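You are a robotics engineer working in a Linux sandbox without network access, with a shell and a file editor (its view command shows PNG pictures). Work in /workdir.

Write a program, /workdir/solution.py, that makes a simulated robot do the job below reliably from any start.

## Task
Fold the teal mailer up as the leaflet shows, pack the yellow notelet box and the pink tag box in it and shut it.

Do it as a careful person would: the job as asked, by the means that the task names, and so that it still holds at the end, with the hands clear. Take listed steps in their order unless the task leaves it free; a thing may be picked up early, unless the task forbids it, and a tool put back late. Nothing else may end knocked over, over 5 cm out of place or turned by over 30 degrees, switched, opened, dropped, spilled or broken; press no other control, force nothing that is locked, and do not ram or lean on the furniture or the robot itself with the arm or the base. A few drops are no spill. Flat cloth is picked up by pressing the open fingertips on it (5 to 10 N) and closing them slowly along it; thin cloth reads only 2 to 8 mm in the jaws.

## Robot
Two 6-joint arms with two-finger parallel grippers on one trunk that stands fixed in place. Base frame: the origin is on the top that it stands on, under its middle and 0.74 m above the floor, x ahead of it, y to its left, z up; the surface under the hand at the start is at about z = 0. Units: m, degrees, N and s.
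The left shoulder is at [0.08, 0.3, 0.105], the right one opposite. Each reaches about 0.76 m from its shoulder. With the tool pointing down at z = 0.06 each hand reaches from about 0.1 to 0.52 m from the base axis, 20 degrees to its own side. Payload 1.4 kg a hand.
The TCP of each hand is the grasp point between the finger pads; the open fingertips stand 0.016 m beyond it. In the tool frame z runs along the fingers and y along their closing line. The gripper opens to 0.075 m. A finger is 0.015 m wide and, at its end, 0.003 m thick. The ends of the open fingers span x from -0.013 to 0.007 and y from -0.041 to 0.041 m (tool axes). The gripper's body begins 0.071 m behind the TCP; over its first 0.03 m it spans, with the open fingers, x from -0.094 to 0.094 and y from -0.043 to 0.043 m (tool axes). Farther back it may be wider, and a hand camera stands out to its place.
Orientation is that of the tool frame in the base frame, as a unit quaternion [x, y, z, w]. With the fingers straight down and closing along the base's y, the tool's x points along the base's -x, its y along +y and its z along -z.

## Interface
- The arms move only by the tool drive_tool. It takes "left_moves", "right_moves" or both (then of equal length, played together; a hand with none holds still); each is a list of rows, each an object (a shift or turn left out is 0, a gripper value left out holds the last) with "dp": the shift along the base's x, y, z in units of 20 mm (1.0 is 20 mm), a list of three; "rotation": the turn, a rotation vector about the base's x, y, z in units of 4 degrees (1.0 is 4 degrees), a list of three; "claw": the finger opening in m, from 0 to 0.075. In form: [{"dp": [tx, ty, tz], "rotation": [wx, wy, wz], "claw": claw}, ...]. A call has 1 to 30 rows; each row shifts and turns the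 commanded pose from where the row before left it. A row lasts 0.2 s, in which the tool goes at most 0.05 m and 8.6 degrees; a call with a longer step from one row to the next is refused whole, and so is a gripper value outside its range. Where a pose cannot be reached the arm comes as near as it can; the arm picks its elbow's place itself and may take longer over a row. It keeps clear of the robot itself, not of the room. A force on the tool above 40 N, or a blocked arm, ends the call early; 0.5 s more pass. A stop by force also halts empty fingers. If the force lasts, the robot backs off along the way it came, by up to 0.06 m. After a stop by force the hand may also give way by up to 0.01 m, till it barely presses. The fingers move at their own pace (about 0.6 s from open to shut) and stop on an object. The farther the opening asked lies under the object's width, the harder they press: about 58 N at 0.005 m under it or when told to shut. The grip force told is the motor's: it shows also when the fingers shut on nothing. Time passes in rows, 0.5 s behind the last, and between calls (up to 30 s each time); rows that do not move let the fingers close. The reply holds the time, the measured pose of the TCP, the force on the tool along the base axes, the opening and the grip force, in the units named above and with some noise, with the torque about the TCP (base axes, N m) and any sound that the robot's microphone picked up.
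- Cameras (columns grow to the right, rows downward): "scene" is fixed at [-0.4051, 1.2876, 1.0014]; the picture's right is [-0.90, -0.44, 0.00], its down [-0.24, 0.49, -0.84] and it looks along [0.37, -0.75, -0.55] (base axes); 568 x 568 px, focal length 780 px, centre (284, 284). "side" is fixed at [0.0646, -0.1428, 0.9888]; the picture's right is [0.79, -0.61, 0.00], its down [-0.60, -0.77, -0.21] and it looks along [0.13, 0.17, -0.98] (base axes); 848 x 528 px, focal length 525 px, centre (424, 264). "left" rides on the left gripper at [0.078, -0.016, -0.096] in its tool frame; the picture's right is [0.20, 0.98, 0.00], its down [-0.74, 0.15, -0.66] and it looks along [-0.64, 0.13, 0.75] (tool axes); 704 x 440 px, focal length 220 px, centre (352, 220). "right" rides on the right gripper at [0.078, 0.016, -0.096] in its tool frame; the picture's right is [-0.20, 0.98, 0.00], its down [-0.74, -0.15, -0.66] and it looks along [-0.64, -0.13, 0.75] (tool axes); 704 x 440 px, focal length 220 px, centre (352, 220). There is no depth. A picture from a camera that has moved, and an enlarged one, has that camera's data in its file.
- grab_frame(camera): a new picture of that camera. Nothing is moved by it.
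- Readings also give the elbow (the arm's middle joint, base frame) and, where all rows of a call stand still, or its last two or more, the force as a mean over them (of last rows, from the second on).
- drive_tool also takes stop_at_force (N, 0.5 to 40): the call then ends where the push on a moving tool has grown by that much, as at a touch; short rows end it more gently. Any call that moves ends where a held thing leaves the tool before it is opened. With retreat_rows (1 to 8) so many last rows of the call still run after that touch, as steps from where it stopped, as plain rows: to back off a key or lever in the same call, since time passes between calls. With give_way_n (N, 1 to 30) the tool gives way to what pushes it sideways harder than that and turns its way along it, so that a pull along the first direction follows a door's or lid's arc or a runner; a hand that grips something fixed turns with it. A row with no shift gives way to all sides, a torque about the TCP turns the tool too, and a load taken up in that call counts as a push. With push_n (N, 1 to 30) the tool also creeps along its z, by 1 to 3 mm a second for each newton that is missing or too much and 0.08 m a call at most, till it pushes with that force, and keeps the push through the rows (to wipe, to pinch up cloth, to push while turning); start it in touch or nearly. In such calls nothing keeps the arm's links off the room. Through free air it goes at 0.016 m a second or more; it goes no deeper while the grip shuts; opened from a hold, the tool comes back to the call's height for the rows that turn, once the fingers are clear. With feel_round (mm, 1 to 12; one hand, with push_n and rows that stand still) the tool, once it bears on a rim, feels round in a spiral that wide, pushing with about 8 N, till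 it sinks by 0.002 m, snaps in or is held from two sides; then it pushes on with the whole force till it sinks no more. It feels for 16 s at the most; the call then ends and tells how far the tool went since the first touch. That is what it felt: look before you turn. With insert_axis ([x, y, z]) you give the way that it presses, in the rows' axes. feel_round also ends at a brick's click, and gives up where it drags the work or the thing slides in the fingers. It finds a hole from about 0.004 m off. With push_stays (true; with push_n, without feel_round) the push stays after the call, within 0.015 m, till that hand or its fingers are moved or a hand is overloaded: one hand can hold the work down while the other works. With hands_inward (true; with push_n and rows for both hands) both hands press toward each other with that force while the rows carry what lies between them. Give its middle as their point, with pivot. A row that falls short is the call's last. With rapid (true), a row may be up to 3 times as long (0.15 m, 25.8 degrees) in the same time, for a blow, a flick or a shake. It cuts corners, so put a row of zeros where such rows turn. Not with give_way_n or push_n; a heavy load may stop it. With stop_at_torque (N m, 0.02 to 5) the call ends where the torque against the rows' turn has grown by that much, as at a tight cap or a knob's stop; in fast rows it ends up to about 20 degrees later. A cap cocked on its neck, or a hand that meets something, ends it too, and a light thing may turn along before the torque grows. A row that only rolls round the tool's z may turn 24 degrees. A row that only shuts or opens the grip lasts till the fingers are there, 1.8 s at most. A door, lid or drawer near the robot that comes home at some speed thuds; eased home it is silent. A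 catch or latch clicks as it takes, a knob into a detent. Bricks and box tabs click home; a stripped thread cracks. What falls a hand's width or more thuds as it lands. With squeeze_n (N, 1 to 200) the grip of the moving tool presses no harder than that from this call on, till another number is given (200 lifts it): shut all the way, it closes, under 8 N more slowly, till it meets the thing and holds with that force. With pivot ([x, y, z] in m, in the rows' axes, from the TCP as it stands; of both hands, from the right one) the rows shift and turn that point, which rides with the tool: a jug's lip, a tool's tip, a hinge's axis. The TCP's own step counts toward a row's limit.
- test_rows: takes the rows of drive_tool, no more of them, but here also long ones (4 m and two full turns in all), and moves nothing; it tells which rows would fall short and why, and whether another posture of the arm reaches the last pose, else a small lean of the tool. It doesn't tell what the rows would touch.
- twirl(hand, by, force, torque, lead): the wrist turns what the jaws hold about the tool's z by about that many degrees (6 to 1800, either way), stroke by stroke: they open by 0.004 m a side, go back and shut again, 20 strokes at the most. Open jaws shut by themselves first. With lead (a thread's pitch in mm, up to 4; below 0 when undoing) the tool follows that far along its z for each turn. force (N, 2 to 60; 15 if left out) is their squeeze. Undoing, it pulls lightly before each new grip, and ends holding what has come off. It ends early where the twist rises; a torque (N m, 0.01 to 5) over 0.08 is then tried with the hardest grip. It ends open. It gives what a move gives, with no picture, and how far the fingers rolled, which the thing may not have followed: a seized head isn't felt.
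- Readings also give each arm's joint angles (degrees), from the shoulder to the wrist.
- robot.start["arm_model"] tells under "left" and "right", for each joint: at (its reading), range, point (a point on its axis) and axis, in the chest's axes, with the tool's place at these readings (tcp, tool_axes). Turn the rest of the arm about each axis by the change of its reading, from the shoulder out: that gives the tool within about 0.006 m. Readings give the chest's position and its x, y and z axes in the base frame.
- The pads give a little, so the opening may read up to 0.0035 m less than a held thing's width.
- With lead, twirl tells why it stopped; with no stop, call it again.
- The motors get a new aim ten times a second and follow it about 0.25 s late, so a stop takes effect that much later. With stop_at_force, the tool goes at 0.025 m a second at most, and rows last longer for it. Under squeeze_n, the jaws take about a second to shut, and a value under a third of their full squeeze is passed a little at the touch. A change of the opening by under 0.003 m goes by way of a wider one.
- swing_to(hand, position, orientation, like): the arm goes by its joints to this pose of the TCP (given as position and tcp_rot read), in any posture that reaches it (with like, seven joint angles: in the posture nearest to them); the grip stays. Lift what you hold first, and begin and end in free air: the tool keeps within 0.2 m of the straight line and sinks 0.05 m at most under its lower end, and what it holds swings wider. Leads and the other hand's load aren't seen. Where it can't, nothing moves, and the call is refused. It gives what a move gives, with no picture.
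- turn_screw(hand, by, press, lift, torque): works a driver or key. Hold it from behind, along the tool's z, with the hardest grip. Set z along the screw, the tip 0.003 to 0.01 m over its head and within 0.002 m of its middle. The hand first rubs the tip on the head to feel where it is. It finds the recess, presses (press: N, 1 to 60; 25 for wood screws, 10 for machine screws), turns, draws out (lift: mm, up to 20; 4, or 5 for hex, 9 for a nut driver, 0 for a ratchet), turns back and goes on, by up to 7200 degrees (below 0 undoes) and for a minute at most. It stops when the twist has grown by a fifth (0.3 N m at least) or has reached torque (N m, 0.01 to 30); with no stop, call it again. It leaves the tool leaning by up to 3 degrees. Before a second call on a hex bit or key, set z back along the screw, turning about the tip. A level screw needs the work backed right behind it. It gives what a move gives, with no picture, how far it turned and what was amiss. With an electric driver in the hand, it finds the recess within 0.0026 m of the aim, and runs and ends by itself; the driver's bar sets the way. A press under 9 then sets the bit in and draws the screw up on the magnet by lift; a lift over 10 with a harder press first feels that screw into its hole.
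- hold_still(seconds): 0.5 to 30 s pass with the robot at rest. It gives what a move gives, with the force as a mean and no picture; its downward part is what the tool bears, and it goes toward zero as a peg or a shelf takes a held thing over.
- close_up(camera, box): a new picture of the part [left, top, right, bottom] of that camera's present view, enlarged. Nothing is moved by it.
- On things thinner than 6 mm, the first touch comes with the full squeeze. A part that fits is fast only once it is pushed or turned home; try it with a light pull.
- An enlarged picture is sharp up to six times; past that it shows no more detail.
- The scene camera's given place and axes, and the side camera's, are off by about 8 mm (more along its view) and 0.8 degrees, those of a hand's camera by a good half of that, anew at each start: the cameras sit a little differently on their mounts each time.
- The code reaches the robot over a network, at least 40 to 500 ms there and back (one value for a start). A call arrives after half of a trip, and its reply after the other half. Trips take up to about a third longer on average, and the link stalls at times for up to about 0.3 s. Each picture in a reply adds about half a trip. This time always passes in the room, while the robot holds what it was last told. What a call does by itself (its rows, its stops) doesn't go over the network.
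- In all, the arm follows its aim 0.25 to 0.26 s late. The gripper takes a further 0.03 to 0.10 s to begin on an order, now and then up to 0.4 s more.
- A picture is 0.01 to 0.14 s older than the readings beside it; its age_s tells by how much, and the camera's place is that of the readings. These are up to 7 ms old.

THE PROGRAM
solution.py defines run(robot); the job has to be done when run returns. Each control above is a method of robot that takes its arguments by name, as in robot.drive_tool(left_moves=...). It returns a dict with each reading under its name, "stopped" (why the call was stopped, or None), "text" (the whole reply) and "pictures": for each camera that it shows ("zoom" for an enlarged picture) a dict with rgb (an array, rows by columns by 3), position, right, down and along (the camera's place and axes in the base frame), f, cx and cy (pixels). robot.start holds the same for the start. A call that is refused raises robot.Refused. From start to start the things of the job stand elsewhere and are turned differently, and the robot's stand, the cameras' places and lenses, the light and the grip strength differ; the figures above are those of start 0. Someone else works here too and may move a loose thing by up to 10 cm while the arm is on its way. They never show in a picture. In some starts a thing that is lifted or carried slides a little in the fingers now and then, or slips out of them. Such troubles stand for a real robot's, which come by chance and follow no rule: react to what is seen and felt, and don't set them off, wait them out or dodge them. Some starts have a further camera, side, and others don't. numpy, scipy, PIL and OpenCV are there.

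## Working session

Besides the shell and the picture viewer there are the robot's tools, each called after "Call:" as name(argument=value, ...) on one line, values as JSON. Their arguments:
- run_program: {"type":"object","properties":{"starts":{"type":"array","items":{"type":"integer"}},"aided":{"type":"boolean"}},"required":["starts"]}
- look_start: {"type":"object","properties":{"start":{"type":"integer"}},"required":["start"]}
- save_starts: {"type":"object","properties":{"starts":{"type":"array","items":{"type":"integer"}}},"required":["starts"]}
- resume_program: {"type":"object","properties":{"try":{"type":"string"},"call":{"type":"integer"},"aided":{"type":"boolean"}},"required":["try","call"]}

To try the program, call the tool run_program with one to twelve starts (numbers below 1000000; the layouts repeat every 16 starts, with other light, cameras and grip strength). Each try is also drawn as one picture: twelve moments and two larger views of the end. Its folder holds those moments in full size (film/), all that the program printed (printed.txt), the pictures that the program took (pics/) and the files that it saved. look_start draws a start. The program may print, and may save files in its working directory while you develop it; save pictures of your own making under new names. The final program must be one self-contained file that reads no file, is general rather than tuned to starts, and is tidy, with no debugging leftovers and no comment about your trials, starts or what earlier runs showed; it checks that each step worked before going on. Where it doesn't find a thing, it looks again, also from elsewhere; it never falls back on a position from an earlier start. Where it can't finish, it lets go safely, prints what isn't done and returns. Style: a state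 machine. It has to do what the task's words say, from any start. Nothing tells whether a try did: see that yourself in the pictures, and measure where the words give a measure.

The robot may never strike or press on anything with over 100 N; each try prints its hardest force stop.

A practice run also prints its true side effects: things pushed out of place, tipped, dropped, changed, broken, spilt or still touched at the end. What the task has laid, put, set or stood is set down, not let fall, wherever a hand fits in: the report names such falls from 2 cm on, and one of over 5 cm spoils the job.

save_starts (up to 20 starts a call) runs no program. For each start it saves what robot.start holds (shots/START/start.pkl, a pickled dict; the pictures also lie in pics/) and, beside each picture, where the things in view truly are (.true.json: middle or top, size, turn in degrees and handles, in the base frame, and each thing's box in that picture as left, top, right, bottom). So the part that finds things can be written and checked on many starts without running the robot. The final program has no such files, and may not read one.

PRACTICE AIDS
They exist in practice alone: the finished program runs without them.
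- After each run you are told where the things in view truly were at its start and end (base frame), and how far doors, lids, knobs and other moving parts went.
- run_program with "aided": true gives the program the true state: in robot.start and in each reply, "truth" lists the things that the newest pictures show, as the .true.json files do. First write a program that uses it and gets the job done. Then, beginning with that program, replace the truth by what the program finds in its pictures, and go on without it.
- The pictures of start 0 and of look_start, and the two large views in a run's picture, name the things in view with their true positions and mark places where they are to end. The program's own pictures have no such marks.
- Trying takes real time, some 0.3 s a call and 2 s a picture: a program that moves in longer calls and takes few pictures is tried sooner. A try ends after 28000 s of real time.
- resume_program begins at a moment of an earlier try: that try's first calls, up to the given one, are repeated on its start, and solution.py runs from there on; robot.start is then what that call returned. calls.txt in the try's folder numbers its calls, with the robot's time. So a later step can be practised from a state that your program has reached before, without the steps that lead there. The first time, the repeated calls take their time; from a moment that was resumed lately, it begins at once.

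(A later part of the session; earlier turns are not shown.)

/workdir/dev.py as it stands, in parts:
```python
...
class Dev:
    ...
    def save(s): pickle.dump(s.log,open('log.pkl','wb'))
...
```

```bash
cd /workdir; cat runs/075_start37/log.txt | cut -c1-200 | grep -v "^kept" | head -30; echo; cat runs/075_start40/log.txt | cut -c1-200 | grep -v "^kept" | awk '/== front_wall/{p=1} p' | head -70
```

```text
== survey
46s found |  B 0,0,0
115s calibrated [12, 11] |  B -0,-0,0
115s goal 0.180 table [[-0.33, -0.4], [0.37, 0.49]] ['leaflet', 'prop', 'yellow notelet box', 'pink tag box'] |  B -0,-0,0
== clear
clear: the yellow notelet box is out of reach
== clear
clear: the yellow notelet box is out of reach
== clear
clear: the yellow notelet box is out of reach
== clear
END ['the front wall is not folded', 'the back wall is not folded', 'the left front ear is not folded', 'the left back ear is not folded', 'the left outer wall is not folded', 'the right front ear is 

== front_wall
810s over | lfe-30 fw147 rfe-30 B -1,1,0 t60,-23,27
838s fit 602/666 [-4, -7] | lfe-14 fw88 rfe-14 B -1,1,0
838s LOOK err lfe+14 |  B -1,-0,0
== front_ear
864s over | fw83 rfe164 B -1,-0,0 t51,-40,12
899s fit 557/702 [-7, -6] | rfe95 B -1,-0,0
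920s fit 1153/1316 [-24, -16] |  B -1,-0,0
920s LOOK err  |  B -1,0,-0
== front_ear
947s over | lfe164 B -1,0,0 t-52,-39,14
966s over | lfe95 fw92 B -1,0,0 t-48,-58,42
1002s fit 607/657 [-11, -10] | fw88 B -1,0,-0
1024s fit 1222/1302 [-5, -17] |  B -1,0,-0
1024s LOOK err  |  B -1,-0,0
== side_wall
1038s grip 0.0018 |  B 3,1,1 t-86,56,44
1047s rocked | low10 lbe84 bw85 B 2,2,1 tilt10 t-92,27,31
1051s under | low1 riw6 rwtt6 row11 B 4,4,1 tilt1 t195,3,8
1058s curled | lbe91 riw33 rwtt97 row91 rbe95 B -6,-1,-3 t77,32,30
1064s released |  B -6,-1,-3 t77,33,30
    1068s {'stopped in row 14 (right hand)': 'the held thing left the tool; the commanded pose is now the measured one'}
1071s shut 0.0084 | rfe90 bw82 riw109 rwtt72 rbe90 B -10,-6,0 tilt2 t77,32,22
1076s pressed 0.0101 |  B -8,-3,0 t83,30,10
1082s pressed 0.0099 | rwtt69 B -2,-4,0 t88,26,8
    1086s {'heard': 'click, click'}
1088s pressed 0.0094 | riw92 rwtt88 B -3,-4,0 t88,25,6
1116s fit 509/599 [-579, -574, -10, -7, -7] |  B -3,-5,-1
1116s LOOK err  |  B -2,0,-0
== side_wall
1130s grip 0.0087 |  B -2,4,-0 tilt1 t84,29,16
1135s rocked |  B 2,0,2 tilt9 t89,28,16
1139s under | liw5 lwtt6 low9 B -1,3,-0 t-196,4,7
    1143s {'the left forearm leant on something, up to 29 N': '', 'stopped in row 17 (left hand)': 'the arm was blocked (forearm on something outside); the comm
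1143s stopped in row 17 (left hand): the arm was blocked (forearm on something outside); the commanded pose is now the measured one | low87 B -0,3,-1
side_wall: stopped in row 17 (left hand): the arm was blocked (forearm on something outside); the commanded pose is now the measured one
    1146s {'the left forearm leant on something, up to 17 N': ''}
    1149s {'the left forearm leant on something, up to 5 N': ''}
1176s fit 446/583 [-297, 118] | liw1 lwtt1 low46 B -0,3,-1
1176s LOOK err liw+66 lwtt+63 low-22 |  B -2,-0,0
== side_wall
1189s grip 0.0087 |  B -3,6,-2 t84,29,14
1200s curled | low86 B 12,13,-3 tilt2 t-110,31,9
1207s released | low55 B 76,-2,-4 t-110,31,8
1213s shut 0.0 | low50 B 119,3,-1 t-86,27,14
side_wall: the left strip did not roll over the ears
1238s fit 103/551 [249, -45] |  B 121,1,1
1238s fit 288/486 [-305, 20] |  B 121,1,1
1261s fit 162/1056 [1036, 884] |  B 121,1,1
1261s fit 346/1185 [138, 151] |  B 121,1,1
1288s fit 239/1245 [1089, -1] |  B 121,1,1
1288s fit 334/1502 [1254, 323] |  B 121,1,1
assess: the mailer cannot be made out
1317s fit 104/584 [108, -197] |  B 121,1,1
1317s fit 292/463 [-117, 22] |  B 121,1,1
1341s fit 222/1034 [1066, 316] |  B 121,1,1
1341s fit 336/1180 [-62, 132] |  B 121,1,1
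1369s fit 324/1295 [333, -35] |  B 121,1,1
1369s fit 332/1518 [1559, 644] |  B 121,1,1
assess: the mailer cannot be made out
1398s fit 137/634 [113, -662] |  B 121,1,1
1398s fit 299/467 [-62, 21] |  B 121,1,1
1422s fit 256/1067 [707, 378] |  B 121,1,1
1422s fit 337/1180 [-731, -348] |  B 121,1,1
1450s fit 303/1288 [1474, 814] |  B 121,1,1
1450s fit 888/1263 [120, 97] |  B 121,1,1
assess: the mailer cannot be made out
1478s fit 114/576 [457, 208] |  B 121,1,1
1478s fit 292/467 [-52, 28] |  B 121,1,1
1502s fit 252/1072 [1356, 444] |  B 121,1,1
```

```bash
cd /workdir; cat src/f_look.py
```

```text
# ---------------------------------------------------------------- looking

BOXES = {"yellow notelet box": np.array([100, 56, 17]) * MM, "pink tag box": np.array([85, 46, 17]) * MM}
SURVEY = (0, 0.17, 0.17, 22, 0), (12, 0.17, 0.15, 10, -122), (20, 0.18, 0.16, 20, 70), (75, 0.2, 0.15, 15, 30)
WIDER_SURVEY = (30, 0.2, 0.22, 40, 0), (-9, 0.18, 0.21, 30, -55), (50, 0.22, 0.16, 14, 98), (15, 0.15, 0.13, 6, -128)
PERCHES = (55, 0.19, 0.22, 22, 36), (25, 0.25, 0.19, 20, 72, 30)


def box_plate(name, T):
    return T, rectangle(*BOXES[name][:2]), BOXES[name][2]


def perch(arm, bearing, radius, height, tilt, roll, nod=0):
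    """A pose high beside the arm's own base. Bearing and roll count toward the other arm."""
    inward = -np.sign(arm.foot[1])
    Z = turn(EZ, inward * bearing)
    return pose(arm.foot + radius * Z @ EX + height * EZ,
                Z @ turn(EY, -tilt) @ turn(EZ, inward * roll) @ turn(EY, -nod) @ facing(-EZ, -EX))


def close_poses(arm, point):
    """Poses of many turns from which the hand's camera sees the table round a point."""
    out = unit(point - arm.foot)
    across = np.cross(EZ, out)
    centre = arm.foot + out * np.clip(np.linalg.norm(point - arm.foot), 0.28, 0.42)
    return [pose(centre + np.array(shift) * MM @ [out, across, EZ],
                 turn(across, -tilt) @ turn(out, lean) @ turn(EZ, roll) @ facing(-EZ, -out))
            for *shift, tilt, lean, roll in [(-20, 0, 130, 10, 0, 0), (0, 40, 70, 20, -15, 70), (0, 0, 60, 50, 0, 85),
                                             (30, 0, 50, 8, 0, 20), (-40, 0, 60, 15, 25, 0), (0, -40, 70, 20, 15, -70),
                                             (0, 0, 60, 50, 0, -85), (20, 0, 90, 15, -25, -20)]]


def likeliest_place(views, place, folds):
    """Of many places round one, that at which most of the mailer falls on teal."""
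    poses = panel_poses(folds)
    points = np.vstack([carry(poses[name], np.c_[0.9 * p.corners + 0.1 * p.corners.mean(0), np.zeros(len(p.corners))])
                        for name, p in PANELS.items()])
    shifts = np.mgrid[-0.12:0.121:0.01, -0.12:0.121:0.01, 0:1].reshape(3, -1).T
    found = []
    for yaw in np.radians(np.arange(-45, 46, 5)):
        turned = place @ flat_pose(0, 0, yaw)
        scores = -np.linalg.norm(shifts, axis=1)
        for view in views:
            X = carry(inverse(view.camera()), carry(turned, points) + shifts[:, None])
            scores += np.nan_to_num(view.value("teal", project(view.picture, X)).clip(0, 0.6), nan=0.3).mean(1) * 10
        found.append((scores.max(), shifted(turned, shifts[np.argmax(scores)])))
    return max(found, key=lambda f: f[0])[1]


def rolled_folds(side):
    """The folds on one side once its strip is rolled over the ears."""
    return dict(zip(strip_names(side) + [ear_name(side, end) for end in ENDS], (90, 87, 92, 90, 90)))


def fit_mailer(views, place, folds):
    """Measures place and folds, beginning from a guess. Returns how well they fit, and them.

    A side wall that stands upright by itself is latched.
    """
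    def latched(angles):
        return {name: angle for side in SIDES if angles[strip_names(side)[0]] > FOLDED
                for name, angle in rolled_folds(side).items()}

    free = [name for name in list(PANELS)[1:] if name not in latched(folds) or "outer" in name]

    def state(x):
        return place @ flat_pose(*x[:3]), {**folds, **{name: folds[name] + d for name, d in zip(free, x[3:])}}

    spread = [0.012, 0.012, 0.08] + [10 if abs(folds[name]) > 8 else 3 for name in free]
    fit = Fit(views, "teal", lambda x: mailer_plates(*state(x)), spread, reaches=(30, 20, 14, 9, 6, 4, 3), cuts=True)
    place, folds = state(fit.numbers)
    return fit, place, {**folds, **latched(folds)}


class Eyes(Hands):
    """Finds the things in pictures, and keeps track of the mailer."""

    def __init__(self, robot):
        super().__init__(robot)
        self.samples = {camera: [picture] for camera, picture in robot.start["pictures"].items()}
        self.measured = dict(self.folds)
        self.room.widen([picture["position"] for picture in robot.start["pictures"].values()])

    def view(self, camera):
        picture = self.body.picture(camera)
        self.samples[camera] = (self.samples[camera] + [picture])[:9]
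        balls = np.vstack([self.room.now(hand).true for hand in HANDS])
        return View(picture, white_point(self.samples[camera]), balls, self.body.arms.get(camera))

    def views_from(self, hand, poses):
        """The hand's views from those of the poses that are clear of everything."""
        views, plates = [], self.things() + self.card()
        for T in poses:
            if self.room.gap(self.room.stances(hand, [T], 0), plates, [self.room.now(partner(hand))]) > 0.008:
                self.travel(hand, inverse(self.place) @ T, 0.0, still=1)
                views.append(self.view(hand))
        return views

    def look_round(self, perches, near=None):
        """Each hand's views from these perches, and from close over a point."""
        views = []
        for hand, arm in self.body.arms.items():
            poses = [perch(arm, *numbers) for numbers in perches] + ([] if near is None else close_poses(arm, near))
            views += self.views_from(hand, poses)
            self.rest(hand)
        return views

    def calibrate(self, views, place):
        """Sets the arms and the mailer's place by views of the flat blank. Tells how many fit for each hand."""
        arms = list(self.body.arms.values())
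        self.place, good = calibrate(arms, views, place)
        return [sum(view.arm is arm for view in good) for arm in arms]

    def find_blank(self):
        """Looks round for the flat blank. Returns the views."""
        views = []
        for perches in (SURVEY, WIDER_SURVEY):
            views += self.look_round(perches)
            for place in best_places(table_map(views, "teal", CARD * MM), [p.corners for p in PANELS.values()],
                                     range(0, 360, 5), 3):
                if sum(self.calibrate(views, place)) >= 3:
                    return views
        raise Trouble("the flat mailer is nowhere to be seen")

    def find_boxes(self, names, views):
        """Looks for boxes on the table in the views, and then from elsewhere."""
        others = (lambda: views, lambda: self.look_round(SURVEY), lambda: self.look_round(WIDER_SURVEY),
                  lambda: [self.view("scene")])
        for more in others:
            seen = more()
            places = {name: box_place(seen, name.split()[0], BOXES[name]) for name in names}
            self.room.plates.update({name: box_plate(name, T) for name, T in places.items() if T is not None})
            names = [name for name in names if places[name] is None]
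            if not names:
                return
        raise Trouble(f"the {names[0]} is nowhere to be seen")

    def mailer_views(self, perches):
        """One view for each hand."""
        views = []
        for (hand, arm), numbers in zip(self.body.arms.items(), perches):
            views += self.views_from(hand, [perch(arm, *numbers)])
            self.rest(hand)
        return views

    def guesses(self):
        """The folds as they should be now, and as they are if some of what was done since the last look has failed."""
        groups = [strip_names(side) for side in SIDES]
        groups += [[name] for name in PANELS if not any(name in group for group in groups)]
        moved = [group for group in groups if abs(self.folds[group[0]] - self.measured[group[0]]) > 25]
        return [self.folds] + [self.measured] * (len(moved) > 1) + [
            {**self.folds, **{name: self.measured[name] + share * (self.folds[name] - self.measured[name]) for name in group}}
            for group in moved for share in (0, 0.6)]

    def look(self):
        """Measures the mailer's place and folds, from more sides while they are in doubt. Returns the views."""
        views = []
        for count, perches in enumerate((PERCHES, PERCHES[::-1], SURVEY[1:3])):
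            views += self.mailer_views(perches)
            for moved in (False, True) if views else ():
                guess = likeliest_place(views, self.place, self.folds) if moved else self.place
                fits = [fit_mailer(views, guess, folds) for folds in self.guesses()]
                worths = [f[0].worth() + 4 * len(views) * (f is fits[0]) for f in fits]
                fit, place, folds = fits[np.argmax(worths)]
                self.note(f"fit {fit.hits}/{fit.wanted} {[int(w - worths[0]) for w in worths[1:]]}")
                if fit.hits > 80 and fit.share() > 0.72:
                    rivals = [f[2] for f, worth in zip(fits, worths) if worth > max(worths) - 20]
                    if count == 0 and any(abs(rival[name] - folds[name]) > 70 for rival in rivals for name in PANELS):
                        break
                    self.place, self.folds, self.measured = place, folds, dict(folds)
                    return views
        raise Trouble("the mailer cannot be made out")
```

```bash
cd /workdir; for s in 25 28; do echo "#### $s"; cat runs/075_start$s/log.txt | cut -c1-190 | grep -v "^kept" | awk '/== side_wall/{p=1} p' | head -56; done
```

```text
#### 25
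== side_wall
938s grip 0.0019 |  B 3,-0,-0 t-86,56,45
946s rocked | low9 lbe84 bw85 B 4,4,2 tilt9 t-93,26,31
950s under | low1 row10 riw6 rwtt6 B 5,7,2 tilt1 t194,4,8
956s curled | lbe92 row90 riw29 rbe94 rwtt99 B -6,-0,-4 t75,33,32
962s released |  B -6,-0,-4 t75,32,31
    965s {'stopped in row 14 (right hand)': 'the held thing left the tool; the commanded pose is now the measured one'}
967s shut 0.0088 | bw82 rfe90 riw110 rbe90 rwtt70 B -8,-4,1 tilt2 t78,30,21
972s pressed 0.0098 |  B -0,-4,0 t89,27,11
978s pressed 0.0101 |  B -0,-3,-0 t89,26,11
    982s {'stopped in row 1 (right hand)': 'the held thing left the tool; the commanded pose is now the measured one'}
984s pressed 0.0104 |  B 1,-3,-1 t90,26,10
    986s {'stopped in row 5 (right hand)': 'the held thing left the tool; the commanded pose is now the measured one'}
1009s fit 545/604 [-595, -594, -11, -6, -8] |  B -0,-3,0
1009s LOOK err riw-17 rwtt+17 |  B -0,1,0
== side_wall
1021s grip 0.0084 |  B -7,9,-1 tilt2 t79,29,17
1025s rocked |  B -1,5,-0 tilt10 t87,28,16
1029s under | lwtt7 low11 liw6 B -2,6,-0 t-194,5,7
1035s curled | lwtt82 low90 liw50 B -1,7,-1 t-79,34,29
1041s released | lfe92 liw47 lbe89 riw61 rbe86 B -10,3,-3 t-81,33,26
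    1045s {'stopped in row 14 (left hand)': 'the held thing left the tool; the commanded pose is now the measured one'}
    1046s {'stopped in row 1 (left hand)': 'the held thing left the tool; the commanded pose is now the measured one'}
1048s shut 0.0088 | lwtt70 liw110 B 5,2,-1 tilt1 t-82,28,17
    1053s {'heard': 'click, click'}
1053s pressed 0.0095 | lwtt81 liw99 B 1,3,-1 t-88,26,10
1077s fit 496/640 [-613, -20] | row50 rwtt53 B 4,4,0
1077s LOOK err lwtt+6 liw-6 row+14 riw+31 rwtt+34 |  B 0,1,0
== side_wall
1087s grip 0.0087 |  B 5,7,0 tilt1 t-82,30,17
1097s curled | row82 rbe91 B -2,13,2 tilt2 t122,36,11
1103s released | row53 B -27,2,4 t124,36,10
1108s shut 0.0002 |  B -82,20,-8 t86,27,16
side_wall: the right strip did not roll over the ears
1129s fit 647/773 [58, 32] |  B -82,20,-9
1129s LOOK err lwtt+7 liw-7 l+5 rwtt+7 |  B 0,-0,0
== side_wall
1132s travel room -11 |  B 0,-0,0 t-220,-35,174
1138s grip 0.0085 |  B 3,10,2 t-85,29,15
1150s curled | row65 B -1,12,2 t139,39,24
1152s travel room -12 | row56 B -10,8,3 t-88,-4,88
1155s released |  B -11,8,3 t138,40,26
1160s shut 0.0001 | row48 rwtt56 B -86,27,-8 t88,29,13
side_wall: the right strip did not roll over the ears
1184s fit 344/552 [-245, 0] |  B -86,27,-8
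1184s fit 449/572 [-7, 4] |  B -86,27,-8
1184s LOOK err lwtt+7 liw-7 rfe+10 l+4 riw+28 |  B 1,-0,-0
== side_wall
1196s grip 0.009 |  B 4,5,-1 t-83,29,17
1206s curled | row0 riw80 rbe74 rwtt68 B 5,3,-3 t116,49,22
1212s released |  B 5,3,-3 tilt1 t117,48,21
1217s shut 0.0339 | row-4 riw23 rbe54 rwtt102 B -49,35,-33 tilt2 t72,27,24
side_wall: the right strip did not roll over the ears
1241s fit 150/519 [80, 59] | row12 riw45 rbe77 rwtt59 B -47,32,-35
1241s fit 350/527 [-23, -1] |  B -47,32,-35
1261s fit 290/1043 [68, 39] |  B -47,32,-35
#### 28
== side_wall
779s grip 0.0023 |  B 0,1,-0 t-86,58,43
788s rocked | low9 lbe84 bw85 B -3,5,3 tilt9 t-96,28,29
793s under | low1 riw5 rwtt6 row9 B 1,7,3 t195,5,8
799s curled | rbe93 lbe88 riw34 rwtt98 row90 B -2,4,1 t78,33,30
805s released |  B -2,4,1 t79,33,29
    809s {'stopped in row 14 (right hand)': 'the held thing left the tool; the commanded pose is now the measured one'}
811s shut 0.0084 | rbe90 bw82 riw110 rwtt70 rfe90 B -11,5,1 tilt1 t77,32,22
817s pressed 0.0101 |  B -2,7,0 t84,23,6
    823s {'heard': 'click, click'}
823s pressed 0.0093 | riw100 rwtt80 B -1,7,-0 tilt1 t86,24,5
851s fit 484/638 [-724, -597, -6, -66, -8] |  B 1,7,0
851s LOOK err riw-6 rwtt+5 |  B -0,1,0
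== side_wall
864s grip 0.0086 | rwtt83 B -2,10,-2 t84,28,15
869s rocked |  B 0,7,-0 tilt10 t89,27,15
873s under | liw5 lwtt6 low9 riw97 B 0,7,-0 t-194,4,9
880s curled | liw40 lwtt88 low90 lbe95 B 0,7,-0 t-76,35,32
886s released | liw44 lbe90 lfe92 B 3,6,0 t-78,33,29
    890s {'stopped in row 14 (left hand)': 'the held thing left the tool; the commanded pose is now the measured one'}
892s shut 0.0084 | liw110 lwtt70 B 5,6,-0 tilt1 t-80,31,20
    894s {'stopped in row 5 (left hand)': 'the held thing left the tool; the commanded pose is now the measured one'}
898s pressed 0.0097 |  B 3,6,-0 t-86,28,11
    901s {'heard': 'click, click', 'stopped in row 7 (left hand)': 'the held thing left the tool; the commanded pose is now the measured one'}
905s pressed 0.0095 | liw92 lwtt89 B -0,4,-1 t-90,25,7
935s fit 589/708 [-533, -27] |  B 4,6,0
935s LOOK err riw-4 rwtt+4 |  B -0,1,0
== fill
941s box seen True off [ 1. -4.  0.] |  B -0,1,0
941s left room 18 tilt 0 lean False |  B -0,1,0
950s grasp 0.0541 |  B -0,1,0 t-316,11,5
951s travel room -4 |  B -0,1,0 t-317,17,35
958s over 0.0541 |  B 118,-49,-21 tilt11 t39,12,92
962s down | l-12 B 119,-49,-20 t29,-2,61
990s fit 136/625 [] | l-4 B 129,-38,-13
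990s fit 166/577 [] |  B 129,-38,-13
1011s fit 251/1293 [] |  B 129,-38,-13
1011s fit 199/988 [] |  B 129,-38,-13
1033s fit 302/1523 [] |  B 129,-38,-13
1033s fit 886/1364 [] |  B 129,-38,-13
assess: the mailer cannot be made out
1057s fit 137/630 [] |  B 129,-38,-13
1057s fit 163/581 [] |  B 129,-38,-13
1078s fit 298/1246 [] |  B 129,-38,-13
1078s fit 74/1330 [] |  B 129,-38,-13
1099s fit 364/1476 [] |  B 129,-38,-13
1099s fit 127/1692 [] |  B 129,-38,-13
assess: the mailer cannot be made out
1121s fit 127/617 [] |  B 129,-38,-13
1121s fit 156/573 [] |  B 129,-38,-13
1141s fit 266/1302 [] |  B 129,-38,-13
1141s fit 87/1342 [] |  B 129,-38,-13
1163s fit 384/1493 [] |  B 129,-38,-13
1163s fit 865/1307 [] |  B 129,-38,-13
assess: the mailer cannot be made out
1186s fit 122/634 [] |  B 129,-38,-13
```

```bash
cd /workdir; cat kc.sh
```

```text
#!/bin/bash
# kept states of a run with their call numbers
d=$(ls -d runs/$1*); grep kept $d/printed.txt | while read a n t; do awk -v t=$t -v n=$n '$4=="hold_still" && ($2-t)^2<0.05 {print n,$1}' $d/calls.txt; done | tr '\n' ';'; echo
```

View /workdir/runs/075_start37/film.png

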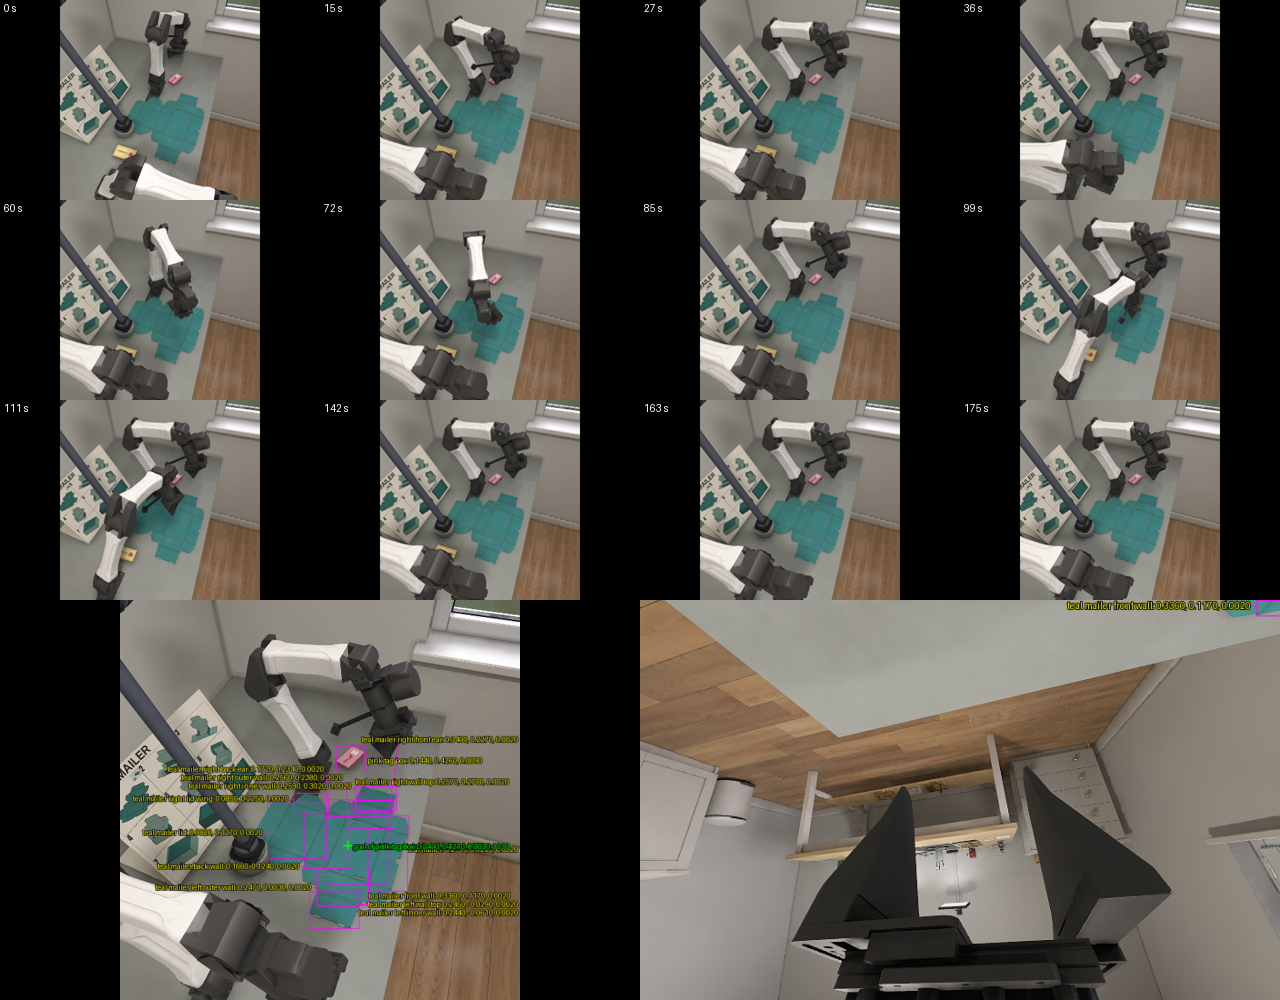

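```bash
cd /workdir; ls runs/075_start37/pics | grep -v json | tr '\n' ' '; ls runs/075_start37/film; cat off.py | head -60; cat d8.py
```

```text
000_left.png 000_right.png 000_scene.png 000_side.png 006_left.png 008_left.png 012_left.png 015_left.png 019_right.png 021_right.png 025_right.png 028_right.png 032_left.png 034_left.png 037_left.png 039_left.png 042_left.png 044_left.png 047_left.png 049_left.png 053_right.png 056_right.png 058_right.png 061_right.png 063_right.png 066_right.png 068_right.png 071_right.png 077_right.png 00_0s.png
01_15s.png
02_27s.png
03_36s.png
04_60s.png
05_72s.png
06_85s.png
07_99s.png
08_111s.png
09_142s.png
10_163s.png
11_175s.png
"offline planning checks with a fake robot"
from job import *
class Fake:
    def __init__(s,n): s.start=pickle.load(open(f'shots/{n}/start.pkl','rb')); s.start['truth']=[t for c in ('scene','side','left','right') if os.path.exists(f'shots/{n}/pics/000_{c}.true.json') for t in json.load(open(f'shots/{n}/pics/000_{c}.true.json'))['things']]
def make(n):
    j=Dev(Fake(n)); j.sync(); j.note=lambda *a,**k:None
    for b in BOXES:
        if b in j.T: t=j.T[b]; j.room.plates[b]=box_plate(b,flat_pose(*t['centre'][:2],np.radians(t['yaw'])))
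    if 'mailer leaflet' in j.T:
        t=j.T['mailer leaflet']; foot=flat_pose(*t['centre'][:2],np.radians(t['yaw']))@pose((0,-.0965,0))
        j.room.plates.update({"leaflet": (foot @ LEANING, rectangle(0.42, 0.306) + (0, 0.153), 0.001),"prop": (foot @ pose((0, 0.195, 0), turn(EX, 120)), rectangle(0.42, 0.195) + (0, 0.0975), 0.001)})
    for a in j.body.arms.values(): a.q=a.aim=a.reach(rest_pose(a))[0]; a.width=0
    return j
def terms(j,S,plates=(),others=()):
    if S is None: return 'unreach'
    d=dict(slack=min(s.slack for s in S)*1e-3,table=min((s.true[FINGERS:,2]-s.true[FINGERS:,3]).min() for s in S),post=min(post_gap(b) for s in S for b in (s.true,s.told)),
      base=min(base_gap(b[:HAND],s.arm.foot*m) for s in S for b in (s.true,s.told) for m in (1,np.array([1,-1,1]))),upper=min(ball_gap(s.told[:HAND],s.told[UPPER_ARM])-.003 for s in S))
    if len(plates): d['card']=min(plate_gap(np.vstack([s.true for s in S]),*p) for p in plates)
    if others: d['arm']=min(s.gap_to(o) for s in S for o in others)
    return ' '.join(f'{k}{v*1000:.0f}' for k,v in d.items() if v<0.02) or 'ok'
def climb(f,x0,lo,hi,n=250,w=0.0,seed=0):
    "maximise f (m) with a small pull toward x0"
    rng=np.random.default_rng(seed); x0,lo,hi=(np.array(a,float) for a in (x0,lo,hi)); sc=lambda x:f(x)-w*np.abs((x-x0)/(hi-lo+1e-9)).mean()
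    x=x0.copy(); b=sc(x)
    for k in range(n):
        y=np.clip(x+rng.normal(size=len(x))*(hi-lo)*0.25*(1-k/n+.1)*(rng.random(len(x))<0.45),lo,hi).round(); s=sc(y)
        if s>b: x,b=y,s
    return x,round(f(x)*1000)
Wn=lambda *n:[k for k in PANELS if any(w in k for w in n)]
from off import *
# all grasps of a box where it lies
for a in sys.argv[1:]:
    n,c=a.split(":"); j=make(int(n)); j.choose_place(); name=[b for b in BOXES if b.startswith(c)][0]; lies=j.room.plates[name][0]; print(a,np.round(lies[:2,3]*1000),round(np.degrees(yaw_of(lies))))
    plates=[p for o,p in j.room.plates.items() if o not in BOXES]; out=[]
    for hand in HANDS:
      rest=j.room.stances(partner(hand),[rest_pose(j.body.arms[partner(hand)])],0)
      for flip in (0,180):
        for along in (0,-21,21,-32,32):
          for tilt in (-20,-10,0,10,20,32,45,60,72):
           for lean in (0,-15,15):
            T=lies@pose(R=turn(EZ,flip))@at((along,0,4),tool(1,tilt,lean)); S=j.room.stances(hand,[T,shifted(T,.075*EZ)],WIDE); g=j.room.gap(S,plates,rest)
            if g>0: out.append((round(g*1000),hand,flip,along,tilt,lean,terms(j,S,plates,rest)))
    for o in sorted(out,key=lambda o:-o[0])[:8]: print('  ',o)
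    print('  no lean'); 
    for o in sorted([o for o in out if o[5]==0],key=lambda o:-o[0])[:6]: print('  ',o)
```

```bash
cd /workdir; python -c "
from PIL import Image
d='runs/075_start37/pics/'
a=[Image.open(d+n).convert('RGB') for n in ('021_right.png','008_left.png','077_right.png')]
s=Image.open(d+'000_side.png').convert('RGB')
W=Image.new('RGB',(1408,880))
W.paste(a[0],(0,0));W.paste(a[1],(704,0));W.paste(a[2],(0,440));W.paste(s.resize((704,440)),(704,440));W.save('v/a.png')"
```

```text
(no output)
```

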